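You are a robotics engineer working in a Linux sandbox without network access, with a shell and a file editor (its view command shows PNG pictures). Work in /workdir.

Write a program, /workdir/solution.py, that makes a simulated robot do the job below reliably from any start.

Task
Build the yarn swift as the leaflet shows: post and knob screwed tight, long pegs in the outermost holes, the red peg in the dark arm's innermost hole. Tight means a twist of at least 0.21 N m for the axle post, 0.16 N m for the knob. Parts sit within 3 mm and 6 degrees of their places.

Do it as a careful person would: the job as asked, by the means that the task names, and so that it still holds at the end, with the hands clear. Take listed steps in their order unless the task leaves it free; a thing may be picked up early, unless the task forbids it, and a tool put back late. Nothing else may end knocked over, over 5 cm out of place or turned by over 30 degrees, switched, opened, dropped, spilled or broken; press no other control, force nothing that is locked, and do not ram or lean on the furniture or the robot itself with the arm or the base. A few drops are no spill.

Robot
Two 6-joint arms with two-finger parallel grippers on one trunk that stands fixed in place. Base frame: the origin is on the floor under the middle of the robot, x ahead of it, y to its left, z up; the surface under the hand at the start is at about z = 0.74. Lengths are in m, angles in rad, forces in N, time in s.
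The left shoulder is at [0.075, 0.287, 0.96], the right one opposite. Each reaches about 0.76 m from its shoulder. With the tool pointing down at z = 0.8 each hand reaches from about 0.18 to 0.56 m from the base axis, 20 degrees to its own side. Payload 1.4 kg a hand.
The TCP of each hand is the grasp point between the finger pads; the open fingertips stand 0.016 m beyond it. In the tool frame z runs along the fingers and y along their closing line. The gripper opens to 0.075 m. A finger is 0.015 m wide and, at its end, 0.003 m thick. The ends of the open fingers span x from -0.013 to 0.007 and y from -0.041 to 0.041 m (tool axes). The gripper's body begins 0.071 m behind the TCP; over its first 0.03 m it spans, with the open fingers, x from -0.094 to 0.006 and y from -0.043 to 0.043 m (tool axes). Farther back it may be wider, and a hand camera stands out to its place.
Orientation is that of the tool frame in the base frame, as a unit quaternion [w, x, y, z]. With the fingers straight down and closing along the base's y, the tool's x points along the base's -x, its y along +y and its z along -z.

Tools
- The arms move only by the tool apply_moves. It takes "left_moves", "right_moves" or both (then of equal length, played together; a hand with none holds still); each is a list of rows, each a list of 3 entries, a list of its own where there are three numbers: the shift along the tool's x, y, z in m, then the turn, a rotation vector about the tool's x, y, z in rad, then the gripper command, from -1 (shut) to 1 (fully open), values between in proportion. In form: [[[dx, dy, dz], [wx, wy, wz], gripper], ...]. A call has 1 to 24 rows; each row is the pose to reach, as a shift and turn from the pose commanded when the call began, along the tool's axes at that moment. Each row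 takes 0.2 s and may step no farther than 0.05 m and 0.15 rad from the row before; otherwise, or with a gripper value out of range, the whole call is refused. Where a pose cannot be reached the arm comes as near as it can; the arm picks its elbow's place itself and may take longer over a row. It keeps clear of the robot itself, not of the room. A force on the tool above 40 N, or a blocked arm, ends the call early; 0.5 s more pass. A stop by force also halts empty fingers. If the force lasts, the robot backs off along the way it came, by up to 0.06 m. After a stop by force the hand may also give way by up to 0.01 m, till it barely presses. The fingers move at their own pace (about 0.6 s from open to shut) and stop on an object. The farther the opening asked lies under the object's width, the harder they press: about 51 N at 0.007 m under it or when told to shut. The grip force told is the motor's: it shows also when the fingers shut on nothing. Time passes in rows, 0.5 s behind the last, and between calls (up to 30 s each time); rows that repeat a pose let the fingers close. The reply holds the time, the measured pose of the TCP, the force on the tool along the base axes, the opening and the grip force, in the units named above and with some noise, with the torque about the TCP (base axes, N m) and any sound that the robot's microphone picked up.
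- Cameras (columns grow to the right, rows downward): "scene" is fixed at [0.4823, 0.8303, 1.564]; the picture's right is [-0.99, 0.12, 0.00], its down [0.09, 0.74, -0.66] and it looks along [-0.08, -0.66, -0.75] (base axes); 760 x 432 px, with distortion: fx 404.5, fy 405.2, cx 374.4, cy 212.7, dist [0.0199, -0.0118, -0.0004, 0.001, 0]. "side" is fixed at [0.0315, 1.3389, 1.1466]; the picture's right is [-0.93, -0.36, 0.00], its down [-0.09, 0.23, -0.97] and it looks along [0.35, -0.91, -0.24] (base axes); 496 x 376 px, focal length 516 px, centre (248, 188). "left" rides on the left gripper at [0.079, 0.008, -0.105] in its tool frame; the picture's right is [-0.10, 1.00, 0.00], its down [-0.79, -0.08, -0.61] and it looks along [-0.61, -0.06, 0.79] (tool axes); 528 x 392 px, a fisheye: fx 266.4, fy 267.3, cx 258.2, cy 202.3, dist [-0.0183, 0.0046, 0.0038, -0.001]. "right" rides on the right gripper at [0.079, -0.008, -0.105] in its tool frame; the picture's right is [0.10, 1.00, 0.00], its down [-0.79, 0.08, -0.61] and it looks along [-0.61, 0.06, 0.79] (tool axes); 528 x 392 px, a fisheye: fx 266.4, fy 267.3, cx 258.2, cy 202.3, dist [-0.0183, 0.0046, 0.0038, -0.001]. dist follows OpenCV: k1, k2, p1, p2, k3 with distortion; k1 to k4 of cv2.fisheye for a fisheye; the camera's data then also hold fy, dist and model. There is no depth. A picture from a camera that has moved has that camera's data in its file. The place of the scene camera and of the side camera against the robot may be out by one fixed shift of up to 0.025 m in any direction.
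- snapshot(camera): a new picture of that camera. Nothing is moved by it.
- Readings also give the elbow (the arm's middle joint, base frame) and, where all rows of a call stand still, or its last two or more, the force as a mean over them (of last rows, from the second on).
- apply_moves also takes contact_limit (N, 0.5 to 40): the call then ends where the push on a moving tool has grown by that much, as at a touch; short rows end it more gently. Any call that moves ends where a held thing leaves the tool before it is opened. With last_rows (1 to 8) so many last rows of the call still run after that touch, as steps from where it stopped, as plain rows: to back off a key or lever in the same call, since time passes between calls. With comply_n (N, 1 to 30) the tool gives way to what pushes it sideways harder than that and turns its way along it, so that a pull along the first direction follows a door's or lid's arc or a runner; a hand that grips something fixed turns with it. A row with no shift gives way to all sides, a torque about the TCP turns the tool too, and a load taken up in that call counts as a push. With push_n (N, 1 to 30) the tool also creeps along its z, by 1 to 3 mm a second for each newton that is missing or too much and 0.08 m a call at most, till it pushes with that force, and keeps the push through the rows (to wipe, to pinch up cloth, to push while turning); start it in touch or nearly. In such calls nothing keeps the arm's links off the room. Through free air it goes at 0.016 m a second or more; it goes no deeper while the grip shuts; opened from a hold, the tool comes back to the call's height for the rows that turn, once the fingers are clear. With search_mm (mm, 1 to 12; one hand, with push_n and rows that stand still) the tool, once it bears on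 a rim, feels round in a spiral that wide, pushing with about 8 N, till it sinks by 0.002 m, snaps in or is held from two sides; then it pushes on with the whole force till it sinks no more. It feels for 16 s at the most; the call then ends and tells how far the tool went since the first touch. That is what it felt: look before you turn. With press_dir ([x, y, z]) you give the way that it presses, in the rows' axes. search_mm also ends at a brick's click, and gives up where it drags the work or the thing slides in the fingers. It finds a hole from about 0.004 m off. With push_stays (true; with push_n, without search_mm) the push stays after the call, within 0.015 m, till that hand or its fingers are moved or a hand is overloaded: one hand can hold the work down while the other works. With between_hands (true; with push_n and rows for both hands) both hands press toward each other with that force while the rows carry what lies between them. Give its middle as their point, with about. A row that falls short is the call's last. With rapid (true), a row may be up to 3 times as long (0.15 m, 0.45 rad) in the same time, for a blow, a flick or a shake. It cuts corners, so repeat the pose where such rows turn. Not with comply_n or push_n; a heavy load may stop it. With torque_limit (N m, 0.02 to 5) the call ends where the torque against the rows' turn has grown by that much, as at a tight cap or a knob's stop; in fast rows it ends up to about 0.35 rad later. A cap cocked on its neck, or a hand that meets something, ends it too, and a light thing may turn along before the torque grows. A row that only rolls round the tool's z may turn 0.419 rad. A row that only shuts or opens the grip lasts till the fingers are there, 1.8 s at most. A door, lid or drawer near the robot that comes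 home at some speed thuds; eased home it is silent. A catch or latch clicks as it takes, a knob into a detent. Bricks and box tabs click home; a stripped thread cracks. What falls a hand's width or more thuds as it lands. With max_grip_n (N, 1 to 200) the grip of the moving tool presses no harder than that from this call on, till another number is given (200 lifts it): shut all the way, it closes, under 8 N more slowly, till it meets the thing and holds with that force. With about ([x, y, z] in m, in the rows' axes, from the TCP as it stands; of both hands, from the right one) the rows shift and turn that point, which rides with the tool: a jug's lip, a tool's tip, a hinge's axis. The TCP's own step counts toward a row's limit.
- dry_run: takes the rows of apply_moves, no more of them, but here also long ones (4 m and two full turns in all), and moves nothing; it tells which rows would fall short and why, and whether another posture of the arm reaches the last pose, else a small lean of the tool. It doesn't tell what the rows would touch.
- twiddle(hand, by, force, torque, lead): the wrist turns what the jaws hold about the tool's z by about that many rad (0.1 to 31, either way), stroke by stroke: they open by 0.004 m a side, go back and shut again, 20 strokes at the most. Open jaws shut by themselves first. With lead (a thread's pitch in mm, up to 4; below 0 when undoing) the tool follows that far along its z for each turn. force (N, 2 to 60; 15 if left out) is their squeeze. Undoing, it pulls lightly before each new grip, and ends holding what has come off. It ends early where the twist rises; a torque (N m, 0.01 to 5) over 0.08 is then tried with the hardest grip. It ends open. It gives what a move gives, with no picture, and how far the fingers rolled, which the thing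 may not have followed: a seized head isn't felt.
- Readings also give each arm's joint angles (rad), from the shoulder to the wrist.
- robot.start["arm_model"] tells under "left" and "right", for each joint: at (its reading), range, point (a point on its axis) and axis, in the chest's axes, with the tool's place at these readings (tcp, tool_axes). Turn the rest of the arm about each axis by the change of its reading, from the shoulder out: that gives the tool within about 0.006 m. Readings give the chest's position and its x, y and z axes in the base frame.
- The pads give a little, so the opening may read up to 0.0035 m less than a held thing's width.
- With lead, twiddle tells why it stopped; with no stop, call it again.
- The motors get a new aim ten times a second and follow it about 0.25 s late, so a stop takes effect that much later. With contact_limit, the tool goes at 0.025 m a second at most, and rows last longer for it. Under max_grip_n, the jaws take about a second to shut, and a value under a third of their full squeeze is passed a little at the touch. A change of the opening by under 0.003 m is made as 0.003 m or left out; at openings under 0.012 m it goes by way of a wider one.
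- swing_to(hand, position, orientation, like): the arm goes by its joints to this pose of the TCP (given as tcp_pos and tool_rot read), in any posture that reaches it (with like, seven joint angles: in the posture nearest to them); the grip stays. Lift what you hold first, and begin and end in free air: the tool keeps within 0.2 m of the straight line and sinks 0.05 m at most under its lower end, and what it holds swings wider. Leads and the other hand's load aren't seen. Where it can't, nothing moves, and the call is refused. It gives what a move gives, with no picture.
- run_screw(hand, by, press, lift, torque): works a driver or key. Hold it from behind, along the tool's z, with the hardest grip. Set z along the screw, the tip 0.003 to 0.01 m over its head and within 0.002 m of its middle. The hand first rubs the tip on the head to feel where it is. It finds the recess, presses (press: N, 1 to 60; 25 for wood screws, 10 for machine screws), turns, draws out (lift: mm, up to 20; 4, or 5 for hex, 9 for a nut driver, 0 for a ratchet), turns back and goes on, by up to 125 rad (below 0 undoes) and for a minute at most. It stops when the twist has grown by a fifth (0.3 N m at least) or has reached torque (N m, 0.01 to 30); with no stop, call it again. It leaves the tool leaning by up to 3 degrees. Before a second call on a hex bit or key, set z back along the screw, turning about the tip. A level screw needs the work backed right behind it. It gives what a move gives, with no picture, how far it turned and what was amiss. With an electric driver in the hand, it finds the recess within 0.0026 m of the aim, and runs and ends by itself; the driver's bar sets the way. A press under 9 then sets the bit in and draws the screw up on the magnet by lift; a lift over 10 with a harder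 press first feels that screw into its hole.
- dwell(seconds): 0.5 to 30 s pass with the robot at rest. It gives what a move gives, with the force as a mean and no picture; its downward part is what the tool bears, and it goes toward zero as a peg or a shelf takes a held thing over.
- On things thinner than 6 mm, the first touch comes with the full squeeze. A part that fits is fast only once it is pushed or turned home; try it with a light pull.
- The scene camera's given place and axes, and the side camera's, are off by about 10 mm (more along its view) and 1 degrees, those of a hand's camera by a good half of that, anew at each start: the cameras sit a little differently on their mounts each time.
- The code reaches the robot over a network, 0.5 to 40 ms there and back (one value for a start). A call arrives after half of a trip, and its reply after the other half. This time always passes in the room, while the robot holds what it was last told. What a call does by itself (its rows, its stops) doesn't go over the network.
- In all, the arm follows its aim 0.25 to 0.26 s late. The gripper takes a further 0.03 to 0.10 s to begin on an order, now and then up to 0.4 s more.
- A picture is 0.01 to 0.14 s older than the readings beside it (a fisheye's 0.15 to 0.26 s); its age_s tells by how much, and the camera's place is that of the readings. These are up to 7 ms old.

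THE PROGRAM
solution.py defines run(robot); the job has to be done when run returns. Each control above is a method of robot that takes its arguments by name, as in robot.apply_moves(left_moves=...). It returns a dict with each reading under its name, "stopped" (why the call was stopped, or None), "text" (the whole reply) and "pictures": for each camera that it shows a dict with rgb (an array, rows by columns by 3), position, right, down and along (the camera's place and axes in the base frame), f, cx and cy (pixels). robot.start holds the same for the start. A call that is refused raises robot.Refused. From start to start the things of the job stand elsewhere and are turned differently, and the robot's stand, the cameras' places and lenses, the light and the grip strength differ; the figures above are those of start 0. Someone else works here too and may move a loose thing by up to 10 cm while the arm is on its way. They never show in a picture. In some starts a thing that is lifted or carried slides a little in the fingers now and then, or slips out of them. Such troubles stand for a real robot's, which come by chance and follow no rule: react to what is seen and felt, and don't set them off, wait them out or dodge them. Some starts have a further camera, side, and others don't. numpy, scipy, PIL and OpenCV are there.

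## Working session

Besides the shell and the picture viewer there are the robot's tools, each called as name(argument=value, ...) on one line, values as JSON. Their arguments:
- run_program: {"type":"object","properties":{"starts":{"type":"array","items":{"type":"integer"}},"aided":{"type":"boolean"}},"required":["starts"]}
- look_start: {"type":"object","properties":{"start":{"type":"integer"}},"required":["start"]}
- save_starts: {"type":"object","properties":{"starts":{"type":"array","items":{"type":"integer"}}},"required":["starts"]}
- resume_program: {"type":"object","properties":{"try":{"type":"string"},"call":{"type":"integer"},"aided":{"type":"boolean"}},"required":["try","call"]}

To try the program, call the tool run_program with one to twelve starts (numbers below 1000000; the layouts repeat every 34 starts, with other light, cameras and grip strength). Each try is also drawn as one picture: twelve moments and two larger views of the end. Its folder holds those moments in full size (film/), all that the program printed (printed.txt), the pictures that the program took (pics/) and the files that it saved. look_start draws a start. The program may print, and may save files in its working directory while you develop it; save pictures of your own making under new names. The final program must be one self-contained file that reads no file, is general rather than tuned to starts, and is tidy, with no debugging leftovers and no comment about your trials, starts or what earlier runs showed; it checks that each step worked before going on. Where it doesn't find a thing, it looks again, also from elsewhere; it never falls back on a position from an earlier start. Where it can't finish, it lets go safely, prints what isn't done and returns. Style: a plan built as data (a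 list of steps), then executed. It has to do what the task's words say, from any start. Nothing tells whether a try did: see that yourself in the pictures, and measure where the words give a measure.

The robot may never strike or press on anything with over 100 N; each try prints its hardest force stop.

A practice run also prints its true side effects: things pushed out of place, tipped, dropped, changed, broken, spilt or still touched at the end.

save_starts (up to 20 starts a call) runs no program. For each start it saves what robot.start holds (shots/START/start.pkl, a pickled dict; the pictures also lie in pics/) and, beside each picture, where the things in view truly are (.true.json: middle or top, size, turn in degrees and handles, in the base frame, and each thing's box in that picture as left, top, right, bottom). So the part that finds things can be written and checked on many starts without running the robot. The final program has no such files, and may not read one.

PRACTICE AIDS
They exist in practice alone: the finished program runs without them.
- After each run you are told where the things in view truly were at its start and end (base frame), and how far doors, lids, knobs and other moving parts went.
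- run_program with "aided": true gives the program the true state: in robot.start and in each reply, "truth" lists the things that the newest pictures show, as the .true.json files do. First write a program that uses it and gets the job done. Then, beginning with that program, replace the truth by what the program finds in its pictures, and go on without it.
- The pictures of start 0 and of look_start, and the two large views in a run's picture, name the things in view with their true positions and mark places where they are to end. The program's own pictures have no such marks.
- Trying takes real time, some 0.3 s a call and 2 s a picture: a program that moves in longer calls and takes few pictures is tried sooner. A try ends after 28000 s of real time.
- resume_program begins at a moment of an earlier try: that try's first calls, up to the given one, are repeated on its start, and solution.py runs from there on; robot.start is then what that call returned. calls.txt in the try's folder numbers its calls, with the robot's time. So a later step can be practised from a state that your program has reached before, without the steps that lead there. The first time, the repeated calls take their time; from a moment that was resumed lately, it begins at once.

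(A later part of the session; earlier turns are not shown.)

```bash
cd /workdir && cat src/g_space.py src/h_rig.py src/b_arm.py
```

```text
# ---------------------------------------------------------------- free space and paths

FINGERS = 2 * len(FINGER_BALLS)
TRANSIT_MARGIN = 0.025
# How far the leaflet leans back, at least, for its height.
LEAFLET_SLOPE = 0.4
# The robot keeps its hands, as it reads them, this far from its shelf.
SHELF_GUARD = 0.016
# How far the hand goes for a radian of each joint, roughly.
JOINT_REACH = np.array([0.5, 0.5, 0.4, 0.25, 0.25, 0.2])


class Room:
    """Where the table's top was seen. What lies beyond it counts as wall or leaflet."""

    def __init__(self):
        self.table = np.zeros(GRID.shape[:2], bool)
        self.map_edges()

    def add(self, view):
        blue, = from_above(view, 0, view.likeness(BLUE))
        self.table |= ndimage.binary_opening(blue > 0.5, iterations=2)

    def map_edges(self, parts=()):
        table = self.table.copy()
        for part in parts:
            for solid in part.shape.solids:
                table |= distance_to(apply(inv(part.pose), GRID + 0.008 * Z), solid) < 0.012
        table = ndimage.binary_fill_holes(ndimage.binary_closing(table, iterations=4))
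        x, y = GRID[..., 0], GRID[..., 1]
        near = (x < 0.5) & (y > -0.38) & (y < 0.58) | (x < 0.32) & (y > -0.42) & (y < 0.7)
        hull = cv2.convexHull(cv2.findNonZero(np.uint8(table | near)))
        self.inland, self.to_leaflet, self.to_wall = (
            CELL * ndimage.distance_transform_edt(area)
            for area in (table, table | near, cv2.fillPoly(np.uint8(0 * near), [hull], 1)))

    def may_be_table(self, point):
        under_shelf = distance_to(point * (1, 1, 0) + SHELF[2] * Z, SHELF) < -0.02
        return not under_shelf and (not self.table.any() or self.read(self.to_leaflet, point) > 0)

    def around(self, points):
        foot = points - LEAFLET_SLOPE * np.clip(points[..., 2:] - TABLE, 0, 0.3) * X
        return np.minimum(self.read(self.to_wall, points), self.read(self.to_leaflet, foot))

    @staticmethod
    def read(distances, points):
        cells = ((points[..., :2] - GRID[0, 0, :2]) / CELL).round().astype(int)
        cells = np.clip(cells, 0, np.subtract(distances.shape, 1))
        return distances[cells[..., 0], cells[..., 1]]


class Space:
    """All that an arm and its load have to keep clear of."""

    def __init__(self, room, parts, postures=()):
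        self.room, self.things = room, [(part.shape, part.pose) for part in parts]
        self.arm_balls = {arm.side: arm.balls(joints) for arm, joints in postures}

    def around(self, balls, enough=0.06):
        """Distance of each ball from the parts, the robot's trunk and the room."""
        centres, radii = balls[..., :3], balls[..., 3]
        distance = np.min([distance_to(centres, SHELF), distance_to(centres, MAST), self.room.around(centres)], 0)
        for shape, pose in self.things:
            local = apply(inv(pose), centres)
            near = distance_to(local, shape.bounds) < np.minimum(distance, radii + enough)
            for solid in shape.solids if near.any() else ():
                distance[near] = np.minimum(distance[near], distance_to(local[near], solid))
        return np.minimum(distance - radii, enough)

    def clearance(self, arm, joints, gap=None, load=None, grazing=0.0):
        """Least distance to anything, for each posture. The fingers may graze the table."""
        balls = arm.balls(joints, gap)
        moving, own, hand = balls[:, :-4], balls[:, -4:], balls[:, :-len(LINK_BALLS)]
        if load:
            held = apply(arm.tool_at(joints) @ load.local, load.shape.balls[:, :3])
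            held = np.concatenate([held, 0 * held[..., :1] + load.shape.balls[:, 3:]], -1)
            moving, hand = np.concatenate([moving, held], 1), np.concatenate([hand, held], 1)
        height = moving[..., 2] - moving[..., 3] - TABLE
        height[:, :FINGERS] += grazing * (height[:, :FINGERS] > -1.5 * MM)
        around = self.around(moving)
        around[:, :FINGERS] += grazing / 10
        least = [np.minimum(around, height).min(1), apart(hand, own)]
        as_read = apply(forward(arm.side, joints)[0], hand_balls(arm.gap if gap is None else gap)[:, :3])
        least.append((distance_to(as_read, SHELF) - balls[:, :as_read.shape[1], 3]).min(1) - SHELF_GUARD)
        least.append(apart(moving, self.arm_balls[-arm.side][None]) - 0.025)
        return np.min(least, 0)


def apart(balls, others):
    here, there = balls[..., :3], others[..., :3]
    squares = (here ** 2).sum(2)[..., None] + (there ** 2).sum(2)[:, None] - 2 * here @ there.swapaxes(1, 2)
    return (np.sqrt(np.abs(squares)) - balls[:, :, None, 3] - others[:, None, :, 3]).min((1, 2))


def freedom(joints, stretch):
    """The angle that is left to the nearest joint limit or to an elbow too straight to feel with."""
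    limits = np.minimum(joints - LOWEST, HIGHEST - joints).min(-1)
    elbow = (np.arccos(np.clip(stretch, -1, 1)) - 0.2) / 2.5
    return np.minimum(np.minimum(limits, elbow), 2.5 - joints[..., 2])


def through(postures, spacing=0.012):
    legs = [np.linspace(a, b, 2 + int(norm((b - a) * JOINT_REACH) / spacing))[1:]
            for a, b in zip(postures, postures[1:])]
    return np.concatenate([postures[:1]] + legs)


def find_path(space, arm, goal, gap, load, random):
    """Postures from the present one to the goal: straight, over the top, or by a detour."""
    ends = np.array([arm.joints, goal])
    at_ends = space.clearance(arm, ends, gap, load) - 2 * MM

    def raised(heights):
        joints = arm.joints_for(shifted(arm.tool_at(ends), np.outer(heights, Z)))[0]
        return np.clip(joints, LOWEST + [0.03, 0.03, 0.5, 0.03, 0.03, 0.03], HIGHEST - 0.03)

    def detour(scatter):
        tops = raised(random.uniform(0, 0.16, 2))
        middle = tops[0] + random.uniform(0, 1, 6) * (tops[1] - tops[0])
        middle += random.normal(0, scatter, 6) * [1, 0.7, 0.7, 0.3, 0.2, 2]
        return np.array([ends[0], tops[0], np.clip(middle, LOWEST + 0.03, HIGHEST - 0.03), tops[1], ends[1]])

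    def routes():
        yield ends
        for height in (0.03, 0.06, 0.1, 0.14):
            yield np.insert(ends, 1, raised([height, height]), 0)
        yield from sorted(map(detour, np.linspace(0.1, 0.6, 500)),
                          key=lambda route: norm(np.diff(route, axis=0) * JOINT_REACH).sum())

    best = (-np.inf, None)
    for route in routes():
        path = through(route)
        gone = np.r_[0, np.cumsum(norm(np.diff(path, axis=0) * JOINT_REACH))]
        margin = np.minimum(at_ends[0] + 0.15 * gone, at_ends[1] + 0.15 * (gone[-1] - gone))
        margin = np.minimum(margin, TRANSIT_MARGIN)
        spare = (space.clearance(arm, path[::3], gap, load) - margin[::3]).min()
        if spare > best[0] and path[:, 2].max() < max(2.5, ends[:, 2].max() + 0.01):
            clearance = space.clearance(arm, path, gap, load)
            spare = (clearance - margin).min()
            if spare >= 0:
                return path
            if spare > best[0] and clearance.min() > min(0.008, at_ends.min()):
                best = spare, path
    if best[1] is None:
        raise Trouble(f"no free way for the {arm.name} arm")
    return best[1]


# ---------------------------------------------------------------- talking to the robot

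ROWS_PER_CALL = 24


class Rig:
    """Moves the arms in terms of their true poses and keeps the belief up with the readings."""

    def __init__(self, robot):
        self.robot, self.world, self.room = robot, World(SHAPES), Room()
        self.arms, self.parts = list(self.world.arms.values()), self.world.parts
        self.aims, self.openings, self.shut = {}, dict.fromkeys(self.arms, FULL_GAP), set()
        self.take(robot.start)
        for arm in self.arms:
            self.resync(arm)

    def take(self, reply):
        self.reply = reply
        for arm in self.arms:
            joints = np.delete(self.reading(arm, "joint angles"), 2)
            # The position of the TCP is read more finely than the joints are.
            slopes = joint_jacobian(arm.side, joints)[:3]
            miss = self.reading(arm, "tcp_pos") - forward(arm.side, joints)[0][:3, 3]
            joints += slopes.T @ np.linalg.solve(slopes @ slopes.T + 0.04 * np.eye(3), miss)
            self.world.move_arm(arm, joints)
            arm.gap = float(self.reading(arm, "finger_gap"))

    def reading(self, arm, name):
        return np.array(self.reply[f"{arm.name}_{name}"])

    def call(self, control, **arguments):
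        try:
            self.take(getattr(self.robot, control)(**arguments))
        except self.robot.Refused as refusal:
            raise Trouble(f"{control} was refused: {refusal}") from refusal
        return self.reply

    def picture(self, arm):
        picture = self.robot.snapshot(camera=arm.name)["pictures"][arm.name]
        return View(picture, arm, self.world.other(arm))

    def resync(self, arm):
        self.aims[arm] = forward(arm.side, arm.joints)[0]

    def send(self, arm, aims, **options):
        """Plays frames, given as the tool is read, as rows. Tells whether all were played."""
        for first in range(0, len(aims), ROWS_PER_CALL):
            batch = aims[first:first + ROWS_PER_CALL]
            steps = inv(self.aims[arm]) @ batch
            grip = -1 if arm in self.shut else 2 * self.openings[arm] / FULL_GAP - 1
            rows = [[step[:3, 3].tolist(), rotvec(step).tolist(), grip] for step in steps]
            reply = self.call("apply_moves", **{f"{arm.name}_moves": rows}, **options)
            self.aims[arm] = batch[-1]
            if reply["stopped"] or "out of reach" in reply["text"] or "leant on" in reply["text"]:
                self.resync(arm)
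                return False
        return True

    def follow(self, arm, path, speed=1.0):
        """Goes along postures, easing in and out."""
        tools = forward(arm.side, path)[0]
        steps = inv(tools[:-1]) @ tools[1:]
        rows = np.r_[0, np.cumsum(np.maximum(norm(steps[:, :3, 3]) / 0.04, norm(rotvec(steps)) / 0.12) + 1e-9)]
        count = math.ceil(rows[-1] / speed) + 2
        pace = np.minimum(np.minimum(np.arange(count) + 1, np.arange(count)[::-1] + 1), 3).cumsum()
        places = np.r_[pace, pace[-1]] / pace[-1] * rows[-1]
        joints = np.stack([np.interp(places, rows, column) for column in path.T], -1)
        if not self.send(arm, forward(arm.side, joints)[0]):
            raise Trouble(f"the {arm.name} arm was stopped on its way")
        lag = offset(self.aims[arm], forward(arm.side, arm.joints)[0])
        if norm(lag[:3]) > 0.012 or norm(lag[3:]) > 2.5 * DEG:
            self.resync(arm)

    def obstacles(self, *without):
        return [part for part in self.world.known() if part.root.parent is None and part not in without]

    def go_to(self, arm, joints):
        """Takes a free path to a posture."""
        load = self.world.held_by(arm)
        space = Space(self.room, self.obstacles(), [(arm, arm.joints) for arm in self.arms])
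        gap = arm.gap if arm in self.shut else self.openings[arm]
        path = find_path(space, arm, joints, gap, load, self.world.random)
        self.follow(arm, path, 0.4 if load else 1.0)

    def go(self, arm, tool):
        self.go_to(arm, np.clip(arm.joints_for(tool)[0], LOWEST + 0.01, HIGHEST - 0.01))

    def aimed(self, arm):
        """The true pose that the present command stands for."""
        return arm.tool_at(backward(arm.side, self.aims[arm])[0])

    def trace(self, arm, tools, **options):
        """Plays true poses as rows."""
        return self.send(arm, forward(arm.side, arm.joints_for(np.asarray(tools))[0])[0], **options)

    def slide(self, arm, *tools, pace=0.012):
        """Goes in straight lines from pose to pose."""
        rows = [self.aimed(arm)]
        for tool in tools:
            start, twist = rows[-1], offset(rows[-1], tool)
            count = math.ceil(max(norm(twist[:3]) / pace, norm(twist[3:]) / 0.08, 1))
            rows += [nudge(start, twist * share) for share in np.linspace(0, 1, count + 1)[1:]] + [tool]
        if not self.trace(arm, rows[1:]):
            raise Trouble(f"the {arm.name} arm was stopped on its way")

    def shut_hand(self, arm):
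        self.shut.add(arm)
        self.send(arm, np.array([self.aims[arm]] * 3))

    def open_hand(self, arm, opening=None):
        self.shut.discard(arm)
        self.openings[arm] = opening or self.openings[arm]
        self.send(arm, np.array([self.aims[arm]] * 3))

    def grips(self, arm, part):
        width = part.shape.width_at(part.grasp)
        return abs(arm.gap - width + 0.001) < min(0.005, 0.6 * width)

    def lift(self, arm, height, pace=0.012):
        self.slide(arm, shifted(arm.pose, height * Z), pace=pace)


class Descent:
    """Lowers a hand step by step, learning how far it comes to rest from its command."""

    def __init__(self, rig, arm):
        self.rig, self.arm, self.lag, self.steps = rig, arm, np.zeros(6), 0

    def to(self, tool, lift=0.0, pace=0.002):
        """Comes down on a pose, after first rising over it if a lift is given."""
        aim = nudge(tool, -self.lag)
        self.rig.slide(self.arm, *[shifted(aim, lift * Z)] * (lift > 0), aim, pace=pace)
        return offset(tool, self.arm.pose)

    def learn(self, miss):
        self.steps += 1
        self.lag += np.clip(miss, -spread(10, 2), spread(10, 2)) / min(self.steps, 3)

    def through_air(self, tool, pace=0.004):
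        self.learn(self.to(tool, pace=pace))


# ---------------------------------------------------------------- the robot's build

SIDES = {"left": 1, "right": -1}
UPPER_ARM, FOREARM, CRANK = 0.264, math.hypot(0.245, 0.06), math.atan2(0.06, 0.245)
WRIST_DROP = 0.074
WRIST_TO_TCP = np.array([0.044, 0, 0.1663])
LOWEST = np.array([-2.583, -1.536, 0.035, -1.536, 0.035, -2.059])
HIGHEST = np.array([3.019, 2.059, 3.054, 1.536, 3.107, 2.059])
JOINT_STIFFNESS = np.array([80, 75, 70, 9, 9, 9])
FULL_GAP = 0.075
SHELF = np.array([-0.04, 0, 0.8275, 0.2, 0.45, 0.0275, 0])
MAST = np.array([-0.05, 0, 1.3, 0.11, 0.11, 0.6, 0])
MOUNTS = {
    1: frame((0.0793, 0.008, -0.105), rot([-0.4964, -0.5476, 1.6013])),
    -1: frame((0.0793, -0.008, -0.105), rot([-0.5335, -0.4841, 1.4150])),
}
# Outline of the two fingers as a hand's camera sees it: x, distance behind the pad, z.
FINGER_OUTLINES = MM * np.array([
    [[-79.9, 4.17, -68.2], [-17.5, -0.13, 0.33], [-4.33, -0.23, 14.64], [7.66, 0.87, 16.46],
     [6.54, 7.13, -12.78], [6.47, 24.38, -53.98], [6.1, 25.15, -62.8]],
    [[-65.8, 3.33, -52.4], [-12.8, -0.1, 6.02], [1.98, -0.08, 16.02], [6.48, 2.2, 16.09],
     [6.18, 7.61, -12.46], [5.66, 23.65, -50.02], [4.05, 24.89, -67.3]]])
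# Balls that fill a finger (y counts from its pad) and the rest of a hand: x, y, z, radius.
FINGER_BALLS = MM * np.array(
    [(x, y, z, r) for xs, y, z, r in [
        ((-2, 4), 1.5, 13.5, 3), ((-10, 2), 2.5, 4, 4), ((-20, -9, 2), 3, -8, 5),
        ((-34, -17, -1), 6, -25, 7), ((-48, -26, -4), 10, -42, 10),
        ((-63, -35, -7), 13, -60, 13)] for x in xs])
BODY_BALLS = MM * np.array(
    [(x, y, -87, 18) for x in (-78, -44, -10) for y in (-28, 0, 28)]
    + [(x, y, -79, 13) for x in (-85, -60, -28, -3) for y in (-35, -13, 13, 35)]
    + [(-44, 0, -125, 40), (-44, 0, -166, 40), (-85, 0, -166, 35),
       (15, 0, -125, 18), (50, 0, -125, 18), (88, 0, -117, 23)])
# Balls along the links: from which joint, how far toward the next, radius.
LINK_BALLS = [(3, 0, 0.045), (2, 0.75, 0.04), (2, 0.5, 0.045), (2, 0.25, 0.05), (2, 0, 0.05),
              (1, 0.7, 0.045), (1, 0.35, 0.045), (1, 0, 0.055), (0, 0, 0.055)]
# Masses of the links, placed in the same way.
LINK_MASSES = [(1, 0.49, 1.2), (2, 0.49, 1.0), (3, 0.3, 0.45), (4, 0, 0.4)]


def forward(side, joints):
    """Tool frames, and points and directions of the six joints' axes, for joint angles."""
    slew, shoulder, elbow, pitch, yaw, roll = np.moveaxis(joints, -1, 0)
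    plane = spins(2, -side * slew)
    out = plane[..., 0]

    def link(length, angle):
        return length * (np.sin(angle)[..., None] * out + np.cos(angle)[..., None] * Z)

    slope = shoulder + elbow + pitch - PI
    root = np.array([0.06, 0.3 * side, 0.96]) + 0 * out
    points = [root - 0.06 * Z, root + 0.02 * out]
    points.append(points[-1] + link(UPPER_ARM, shoulder))
    points.append(points[-1] + link(FOREARM, shoulder + elbow - CRANK))
    points += [points[-1] - link(WRIST_DROP, slope)] * 2
    pitched = plane @ spins(1, slope)
    yawed = pitched @ spins(0, side * (yaw - PI / 2))
    axes = yawed @ spins(2, side * roll) @ DOWN
    ways = [-side * plane[..., 2]] + [plane[..., 1]] * 3
    ways += [side * pitched[..., 0], side * yawed[..., 2]]
    return (frame(points[-1] + axes @ WRIST_TO_TCP, axes),
            np.stack(points, -2), np.stack(ways, -2))


def backward(side, tools):
    """Joint angles for tool frames, and the cosine of the elbow's bend (over 1: too far)."""
    wrist = apply(tools, -WRIST_TO_TCP) - [0.06, 0.3 * side, 0.96]
    bearing = np.arctan2(wrist[..., 1], wrist[..., 0])
    axes = spins(2, -bearing) @ tools[..., :3, :3]
    yaw = np.arcsin(np.clip(axes[..., 1, 2], -1, 1))
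    slope = np.arctan2(-axes[..., 0, 2], -axes[..., 2, 2])
    out = norm(wrist[..., :2]) - 0.02 + WRIST_DROP * np.sin(slope)
    up = wrist[..., 2] + WRIST_DROP * np.cos(slope)
    stretch = (out ** 2 + up ** 2 - UPPER_ARM ** 2 - FOREARM ** 2) / (2 * UPPER_ARM * FOREARM)
    bend = np.arccos(np.clip(stretch, -1, 1))
    shoulder = np.arctan2(out, up) - np.arctan2(FOREARM * np.sin(bend),
                                                UPPER_ARM + FOREARM * np.cos(bend))
    rest = spins(0, -yaw) @ spins(1, -slope) @ axes @ DOWN
    joints = [-side * bearing, shoulder, bend + CRANK, slope + PI - shoulder - bend - CRANK,
              PI / 2 + side * yaw, side * np.arctan2(rest[..., 1, 0], rest[..., 0, 0])]
    return np.stack(joints, -1), stretch


def along_links(points, table):
    return np.stack([points[..., i, :] * (1 - share) + points[..., i + 1, :] * share
                     for i, share, _ in table], -2)


def gravity_torques(side, joints):
    tools, points, ways = forward(side, joints)
    centres = np.concatenate([along_links(points, LINK_MASSES),
                              apply(tools, [[-0.039, 0, -0.086]])], -2)
    weights = 9.81 * np.array([mass for _, _, mass in LINK_MASSES] + [0.6])
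    borne = np.arange(5) + 1 >= np.arange(6)[:, None]
    levers = ((centres[..., None, :, :] - points[..., None, :]) * (borne * weights)[..., None]).sum(-2)
    return (ways * np.cross(levers, -Z)).sum(-1)


def joint_jacobian(side, joints):
    tool, points, ways = forward(side, joints)
    return np.r_[np.cross(ways, tool[:3, 3] - points).T, ways.T]


def hand_balls(gap):
    finger = FINGER_BALLS + [0, gap / 2, 0, 0]
    return np.r_[finger, finger * [1, -1, 1, 1], BODY_BALLS]
```

```bash
cd /workdir && cat src/n_builder.py src/z_plan.py
```

```text
# ---------------------------------------------------------------- the steps

class Builder(Fitter):
    """The kinds of step. Each goes on from whatever state the belief tells and checks its result."""

    def __init__(self, robot):
        super().__init__(robot)
        self.site, self.hub, self.holder_home, self.holes = None, None, None, {}
        self.seats, self.setbacks = {"outermost": OUTER_SEATS}, 0

    def spots(self, space, part, clear_of=None):
        """Places on the table where a part is in nobody's way."""
        poses = free_poses(space, part.shape)
        poses = poses[hinders(part.name, poses, self.site) > 0.025]
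        if part.name in IN_HOLDER:
            poses = poses[norm(balls_at(part.shape, poses)[..., :2] - self.site[:2, 3]).min(1) > ROTOR_RADIUS]
        if clear_of:
            poses = poses[gap_between(poses, part.shape, clear_of) > 0.1]
        return [as_it_lies(part.shape, pose) for pose in poses]

    def later_space(self, part):
        """What is in the way now, and the bars that are still to go in before a part."""
        space = self.space(part)
        space.things += [(SHAPES[name], self.site @ in_swift(name))
                         for name in bars_before(part.name) if self.parts[name].parent is None]
        return space

    def plan(self, part, goal, direct=True, clear_of=None, leeway=0.0):
        space, source = self.space(part), as_it_lies(part.shape, part.pose, leeway)
        if part.name in SEATS and part.parent:
            source = source._replace(rise=SEATS[part.name].depth + 0.02)
        # After setbacks, other hands and grasps get their chance.
        random, size = self.world.random, 0.4 * max(0, self.setbacks - 1)
        whims = random.normal(0, size, (2, 1)) + random.normal(0, size, (2, len(GRASPS[part.shape][0])))
        return plan_hop(space, self.later_space(part), self.arms, part, source, goal,
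                        lambda: self.spots(space, part, clear_of), direct, whims.ravel())

    def set_aside(self, arm, part):
        """Puts a held part down at a free place near by."""
        space = self.space(part)
        places = self.spots(space, part)
        places.sort(key=lambda place: norm(place.poses[0, :3, 3] - part.pose[:3, 3]))
        leaning = (as_it_is_held(space, arm, part, place.poses[0, :2, 3]) for place in places)
        for least, choice in ((-1, places), (-np.inf, places), (-np.inf, filter(None, leaning))):
            for place in choice:
                if self.ratings(arm, part, place).max() > least:
                    return self.put_down(arm, part, place)
        raise Trouble(f"there is no place for the {part.name}")

    def empty_hands(self):
        for arm in self.arms:
            if part := self.world.held_by(arm):
                self.set_aside(arm, part)

    def reconsider(self):
        """Sets down what the hands hold and forgets it, so that it is looked for anew."""
        for part in filter(None, map(self.world.held_by, self.arms)):
            self.set_aside(part.parent, part)
            self.world.forget(part)

    def goal_for(self, part):
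        if part.name == "base":
            return as_it_lies(BASE, self.site)
        return place_at(self.parts, part, SEATS[part.name])._replace(
            poses=equivalents(part.shape, self.site @ in_swift(part.name)))

    def loose_parts(self):
        return [part for part in self.obstacles() if part.name in SEATS and part.parent is None]

    def uncover(self, part):
        """Turns the rotor off a part that has fallen beneath it. Tells whether that took a turn."""
        dark, light = self.parts["dark arm"], self.parts["light arm"]

        def worth(angle):
            with self.supposing_turn(angle):
                gap = min(gap_between(shifted(part.pose, 0.08 * Z), part.shape, bar) for bar in (dark, light))
                return max(self.access(part), -6) + 10 * min(gap, 0.12) - 0.1 * abs(angle)

        angle = max(outward(PI / 12, 11), key=worth) if light.parent is dark else 0
        if needed := abs(angle) > 0.3:
            self.turn_rotor(self.rotor_angle() + angle, 6 * DEG)
        return needed

    def free_up(self, part):
        """Drags a part that no hand can take up, or makes room beside it. Tells whether it could."""
        holder = self.parts["holder"]
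        if part.name in SEATS and part.parent is None and self.uncover(part):
            return True
        if part.root is part and (pull := self.plan_pull(part, part, 0.09)):
            self.drag(pull)
            return True
        gaps = {other: gap_between(other.pose, other.shape, part) for other in self.loose_parts() if other is not part}
        for other in sorted(gaps, key=gaps.get):
            if gaps[other] < 0.1 and (hop := self.plan(other, self.goal_for(other), False, part)):
                self.note("aside", other.name)
                self.pick(other, hop)
                self.put_down(hop.arm, other, hop.target)
                return True
        if norm(holder.pose[:3, 3] - self.holder_home) < 0.017 and (pull := self.plan_pull(holder, part, 0.026)):
            self.drag(pull)
            return True
        return False

    def take_up(self, part, goal, direct=True):
        """Picks a part up for the next hop toward its goal."""
        self.empty_hands()
        for _ in range(5):
            self.locate(part)
            if (hop := self.plan(part, goal, direct)) or not self.free_up(part):
                break
        hop = hop or self.plan(part, goal, direct, leeway=LEEWAY)
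        if hop is None:
            if part.parent is None:
                self.world.forget(part)
            raise Trouble(f"no hand can take the {part.name} there")
        self.note("hop", part.name, hop.arm.name, hop.grasp[:3, 3], lean(hop.grasp), hop.target.poses[0][:3, 3])
        self.pick(part, hop)
        return hop

    def lay_aside(self, part, goal):
        """Takes a part to a free place from which it can go on to its goal."""
        hop = self.take_up(part, goal, direct=False)
        self.put_down(hop.arm, part, hop.target)

    def bring(self, part, goal):
        """Gets a part into a hand that can take it to its goal, and tells which hand."""
        shape = part.shape
        for _ in range(6):
            if part.shape is not shape:
                raise Trouble(f"the {part.name} has rolled over")
            if part.parent in self.arms and firmly_held(part) and self.ratings(part.parent, part, goal).max() > -np.inf:
                return part.parent
            hop = self.take_up(part, goal)
            if hop.target is not goal:
                self.put_down(hop.arm, part, hop.target)
        raise Trouble(f"the {part.name} doesn't stay in the hand as needed")

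    def roll_back(self, bar):
        """Tips a bar that has landed the wrong way up by a quarter turn, and draws the lower finger out."""
        goal = tipped_back(self.space(bar), bar.shape)
        arm = self.bring(bar, goal)
        self.lower_onto(arm, bar, goal, TIPPING_GAP + 0.006)
        self.note("tipped", bar.pose[:3, 3], lean(bar.pose) / DEG, self.reading(arm, "contact_force"))
        self.world.forget(bar)
        self.open_hand(arm, bar.shape.width + 0.007)
        self.slide(arm, self.aimed(arm) @ frame(-goal.retreat * Z), pace=0.003)
        self.lift(arm, HOVER)
        self.locate(bar)

    def keep_site(self):
        """Tows the swift back if it has got away from the place chosen for it."""
        base = self.parts["base"]
        shift = (self.hub - base.pose[:3, 3]) * [1, 1, 0]
        if norm(shift) > 0.03 and (pull := self.best_pull(base, None, shift)):
            self.empty_hands()
            self.drag(pull)
        self.site = base.pose

    def badly_placed(self, part):
        """Whether a loose part lies on the site, or the swift would shut it in."""
        return (hinders(part.name, part.pose, self.site) < 0.012
                or self.access(part, self.later_space(part), -LEEWAY) == -np.inf < self.access(part))

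    def prepare(self, part):
        """Finds what is missing and takes loose parts out of the way."""
        self.locate(part, self.parts["base"], self.parts["holder"])
        if part.name != "base":
            self.keep_site()
        for other in self.loose_parts():
            if other is not part and other.state is not None and self.badly_placed(other):
                self.lay_aside(other, self.goal_for(other))
        for _ in range(4):
            if isinstance(part.shape, Rolled):
                self.roll_back(part)
        if isinstance(part.shape, Rolled):
            raise Trouble(f"the {part.name} lies the wrong way up")

    def lay_out(self):
        self.locate(self.parts["base"], self.parts["holder"])
        self.site = choose_site(self.world, self.room)
        self.hub = self.site[:3, 3]
        if self.holder_home is None:
            self.holder_home = self.parts["holder"].pose[:3, 3]

    def gather(self):
        """Drags in the parts that lie out of reach while the table is still open."""
        self.empty_hands()
        for part in self.loose_parts():
            for _ in range(4):
                if part.state is None or np.isfinite(self.access(part)) or not self.free_up(part):
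                    break
        self.lay_out()

    def set_out(self, name):
        base = self.parts[name]
        self.prepare(base)

        def off_site():
            shift, turn = offset(self.site, base.pose)[:2], wrap(heading(base.pose) - heading(self.site), PI)
            return base.parent or norm(shift) > 0.008 or abs(turn) > 5 * DEG

        if off_site():
            goal = self.goal_for(base)
            self.put_down(self.bring(base, goal), base, goal)
        if base.state is None or off_site():
            raise Trouble("the base isn't at its site")

    def fitting(self, part, seat):
        arm = self.bring(part, place_at(self.parts, part, seat))
        return Fitting(self, arm, part, seat, self.best_pose(arm, part, place_at(self.parts, part, seat)))

    def fit(self, name):
        part, seat = self.parts[name], SEATS[name]
        self.prepare(part)
        if not sits(part, seat):
            fitting = self.fitting(part, seat)
            fitting.lower()
            self.let_go(fitting.arm, part, fitting.parent, seat.depth + 0.02)
        if name == "washer 2":
            self.world.loosen(self.parts["dark arm"], ROTOR_BUMPED / 3)
        self.confirm(part, seat)

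    def stand_on_thread(self, part, seat):
        """Brings a screw down on its thread, and tells which hand holds it there."""
        arm = self.bring(part, place_at(self.parts, part, seat))
        start, _ = self.turning_range(arm, part, seat, inv(part.local))
        fitting = Fitting(self, arm, part, seat, start)
        fitting.lower(THREAD_LENGTH)
        self.world.attach(part, fitting.parent)
        return arm

    def screw(self, name, twist):
        part, seat = self.parts[name], SEATS[name]
        self.prepare(part)
        arm = self.world.arms["left"]
        try:
            if part.parent is not self.parts[seat.parent]:
                arm = self.stand_on_thread(part, seat)
        except Misfit:
            if part.shape is not KNOB or not part.has_fallen:
                raise
            # Which way up the knob has landed doesn't show, so it is turned over.
            part.state, part.grasp = part.state @ KNOB_OVERTURNED, KNOB_OVERTURNED @ part.grasp
            self.lift(part.parent, 0.03)
            arm = self.stand_on_thread(part, seat)
        self.screw_down(arm, part, seat, twist)
        self.lift(arm, 0.05)
        self.confirm(part, seat)

    def choose_hole(self, part, seats):
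        """A free hole and the rotor's best angle. The arms stand over the feet, or the push would tip the swift."""
        options = []
        for target in np.arange(4) * PI / 2:
            angle = wrap(target - self.rotor_angle())
            with self.supposing_turn(angle):
                space = self.space(part)
                source = rate_all(space, self.arms, part.shape, as_it_lies(part.shape, part.pose))
                for seat in seats:
                    if not any(seat is taken for taken in self.holes.values()):
                        goal = rate_all(space, self.arms, part.shape, place_at(self.parts, part, seat))
                        score = max((source + goal).max(), goal.max() - 3 * HOP_COST) - 0.15 * abs(angle)
                        score -= 30 * max(0, 0.26 - (self.parts[seat.parent].pose @ seat.local)[0, 3])
                        options.append((score, target, seat))
        self.note("holes", sorted(round(option[0], 1) for option in options)[-4:])
        return max(options, key=by_score)[1:]

    def find_inner_hole(self):
        """Tells on which side of the post the dark arm has its extra hole."""
        self.locate(self.parts["base"])
        arm, views = self.parts["dark arm"], []
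        for view in self.look_from_afar(arm.pose[:3, 3]):
            views.append(view)
            self.refit(views)
            contrasts = [hole_contrast(views, arm.pose @ seat.local) for seat in INNER_SEATS]
            self.note("inner", np.array(contrasts))
            if len(views) > 1 and max(contrasts) > 0.1 + 2 * min(contrasts):
                self.seats["innermost"] = [INNER_SEATS[np.argmax(contrasts)]]
                return
        raise Trouble("the innermost hole isn't to be seen")

    def plug(self, name, kind):
        part = self.parts[name]
        self.prepare(part)
        if part.root is self.parts["base"]:
            seat = self.holes[name]
            hop = self.plan(part, place_at(self.parts, part, seat))
            if hop is None:
                raise Trouble(f"no hand can press the {name} again")
            pose = part.parent.pose @ seated(part, seat)
            self.grip(part, hop)
            fitting = Fitting(self, hop.arm, part, seat, pose)
            fitting.press_home(21)
        else:
            self.holes.pop(name, None)
            target, seat = self.choose_hole(part, self.seats[kind])
            with self.supposing_turn(wrap(target - self.rotor_angle())):
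                goal, shut_in = place_at(self.parts, part, seat), part.parent is None and self.access(part) == -np.inf
            if shut_in:
                self.uncover(part)
                self.lay_aside(part, goal)
            if abs(wrap(target - self.rotor_angle())) > 7 * DEG:
                self.empty_hands()
                self.turn_rotor(target, 7 * DEG)
            self.holes[name] = seat
            fitting = self.fitting(part, seat)
            fitting.enter()
            fitting.press_home(17)
        self.let_go(fitting.arm, part, fitting.parent, 0.05)
        self.confirm(part, seat)

    def square_rotor(self):
        self.turn_rotor(self.rotor_angle() - wrap(self.rotor_angle(), PI), 3 * DEG)

    def withdraw(self):
        self.empty_hands()
        for arm in self.arms:
            self.rest(arm)


# ---------------------------------------------------------------- the job

Step = namedtuple("Step", "text action arguments")
# The twists lie well above those asked for, since the joints' friction is read with them.
PLAN = [
    Step("look over the table", "survey", ()),
    Step("choose where to build", "lay_out", ()),
    Step("bring all parts within reach", "gather", ()),
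    Step("set out the base", "set_out", ("base",)),
    Step("cross the foot over the base", "fit", ("foot",)),
    Step("screw the axle post tight", "screw", ("post", 0.36)),
    Step("put the first washer on", "fit", ("washer 1",)),
    Step("put the dark arm on", "fit", ("dark arm",)),
    Step("cross the light arm over it", "fit", ("light arm",)),
    Step("put the second washer on", "fit", ("washer 2",)),
    Step("screw the knob tight", "screw", ("knob", 0.31)),
    *[Step(f"press {name} into an outermost hole", "plug", (name, "outermost")) for name in LONG_PEGS],
    Step("find the dark arm's innermost hole", "find_inner_hole", ()),
    Step("press the red peg into it", "plug", ("red peg", "innermost")),
    Step("turn the arms in line with the base", "square_rotor", ()),
    Step("take the hands clear", "withdraw", ()),
]
ATTEMPTS = 8


def carry_out(builder, step):
    """Tries a step until it succeeds. Whatever goes wrong, the hands are first brought to safety."""
    for builder.setbacks in range(ATTEMPTS):
        try:
            getattr(builder, step.action)(*step.arguments)
            return True
        except Exception as trouble:
            print(f"{step.text}: {trouble}")
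        with suppress(Exception):
            builder.recover()
            if builder.setbacks % 3 == 1:
                builder.reconsider()
    return False


def run(robot):
    builder = Builder(robot)
    for number, step in enumerate(PLAN):
        if not carry_out(builder, step):
            carry_out(builder, PLAN[-1])
            print("Not done:", "; ".join(step.text for step in PLAN[number:-1]))
            return
    print("The swift is built.")
```

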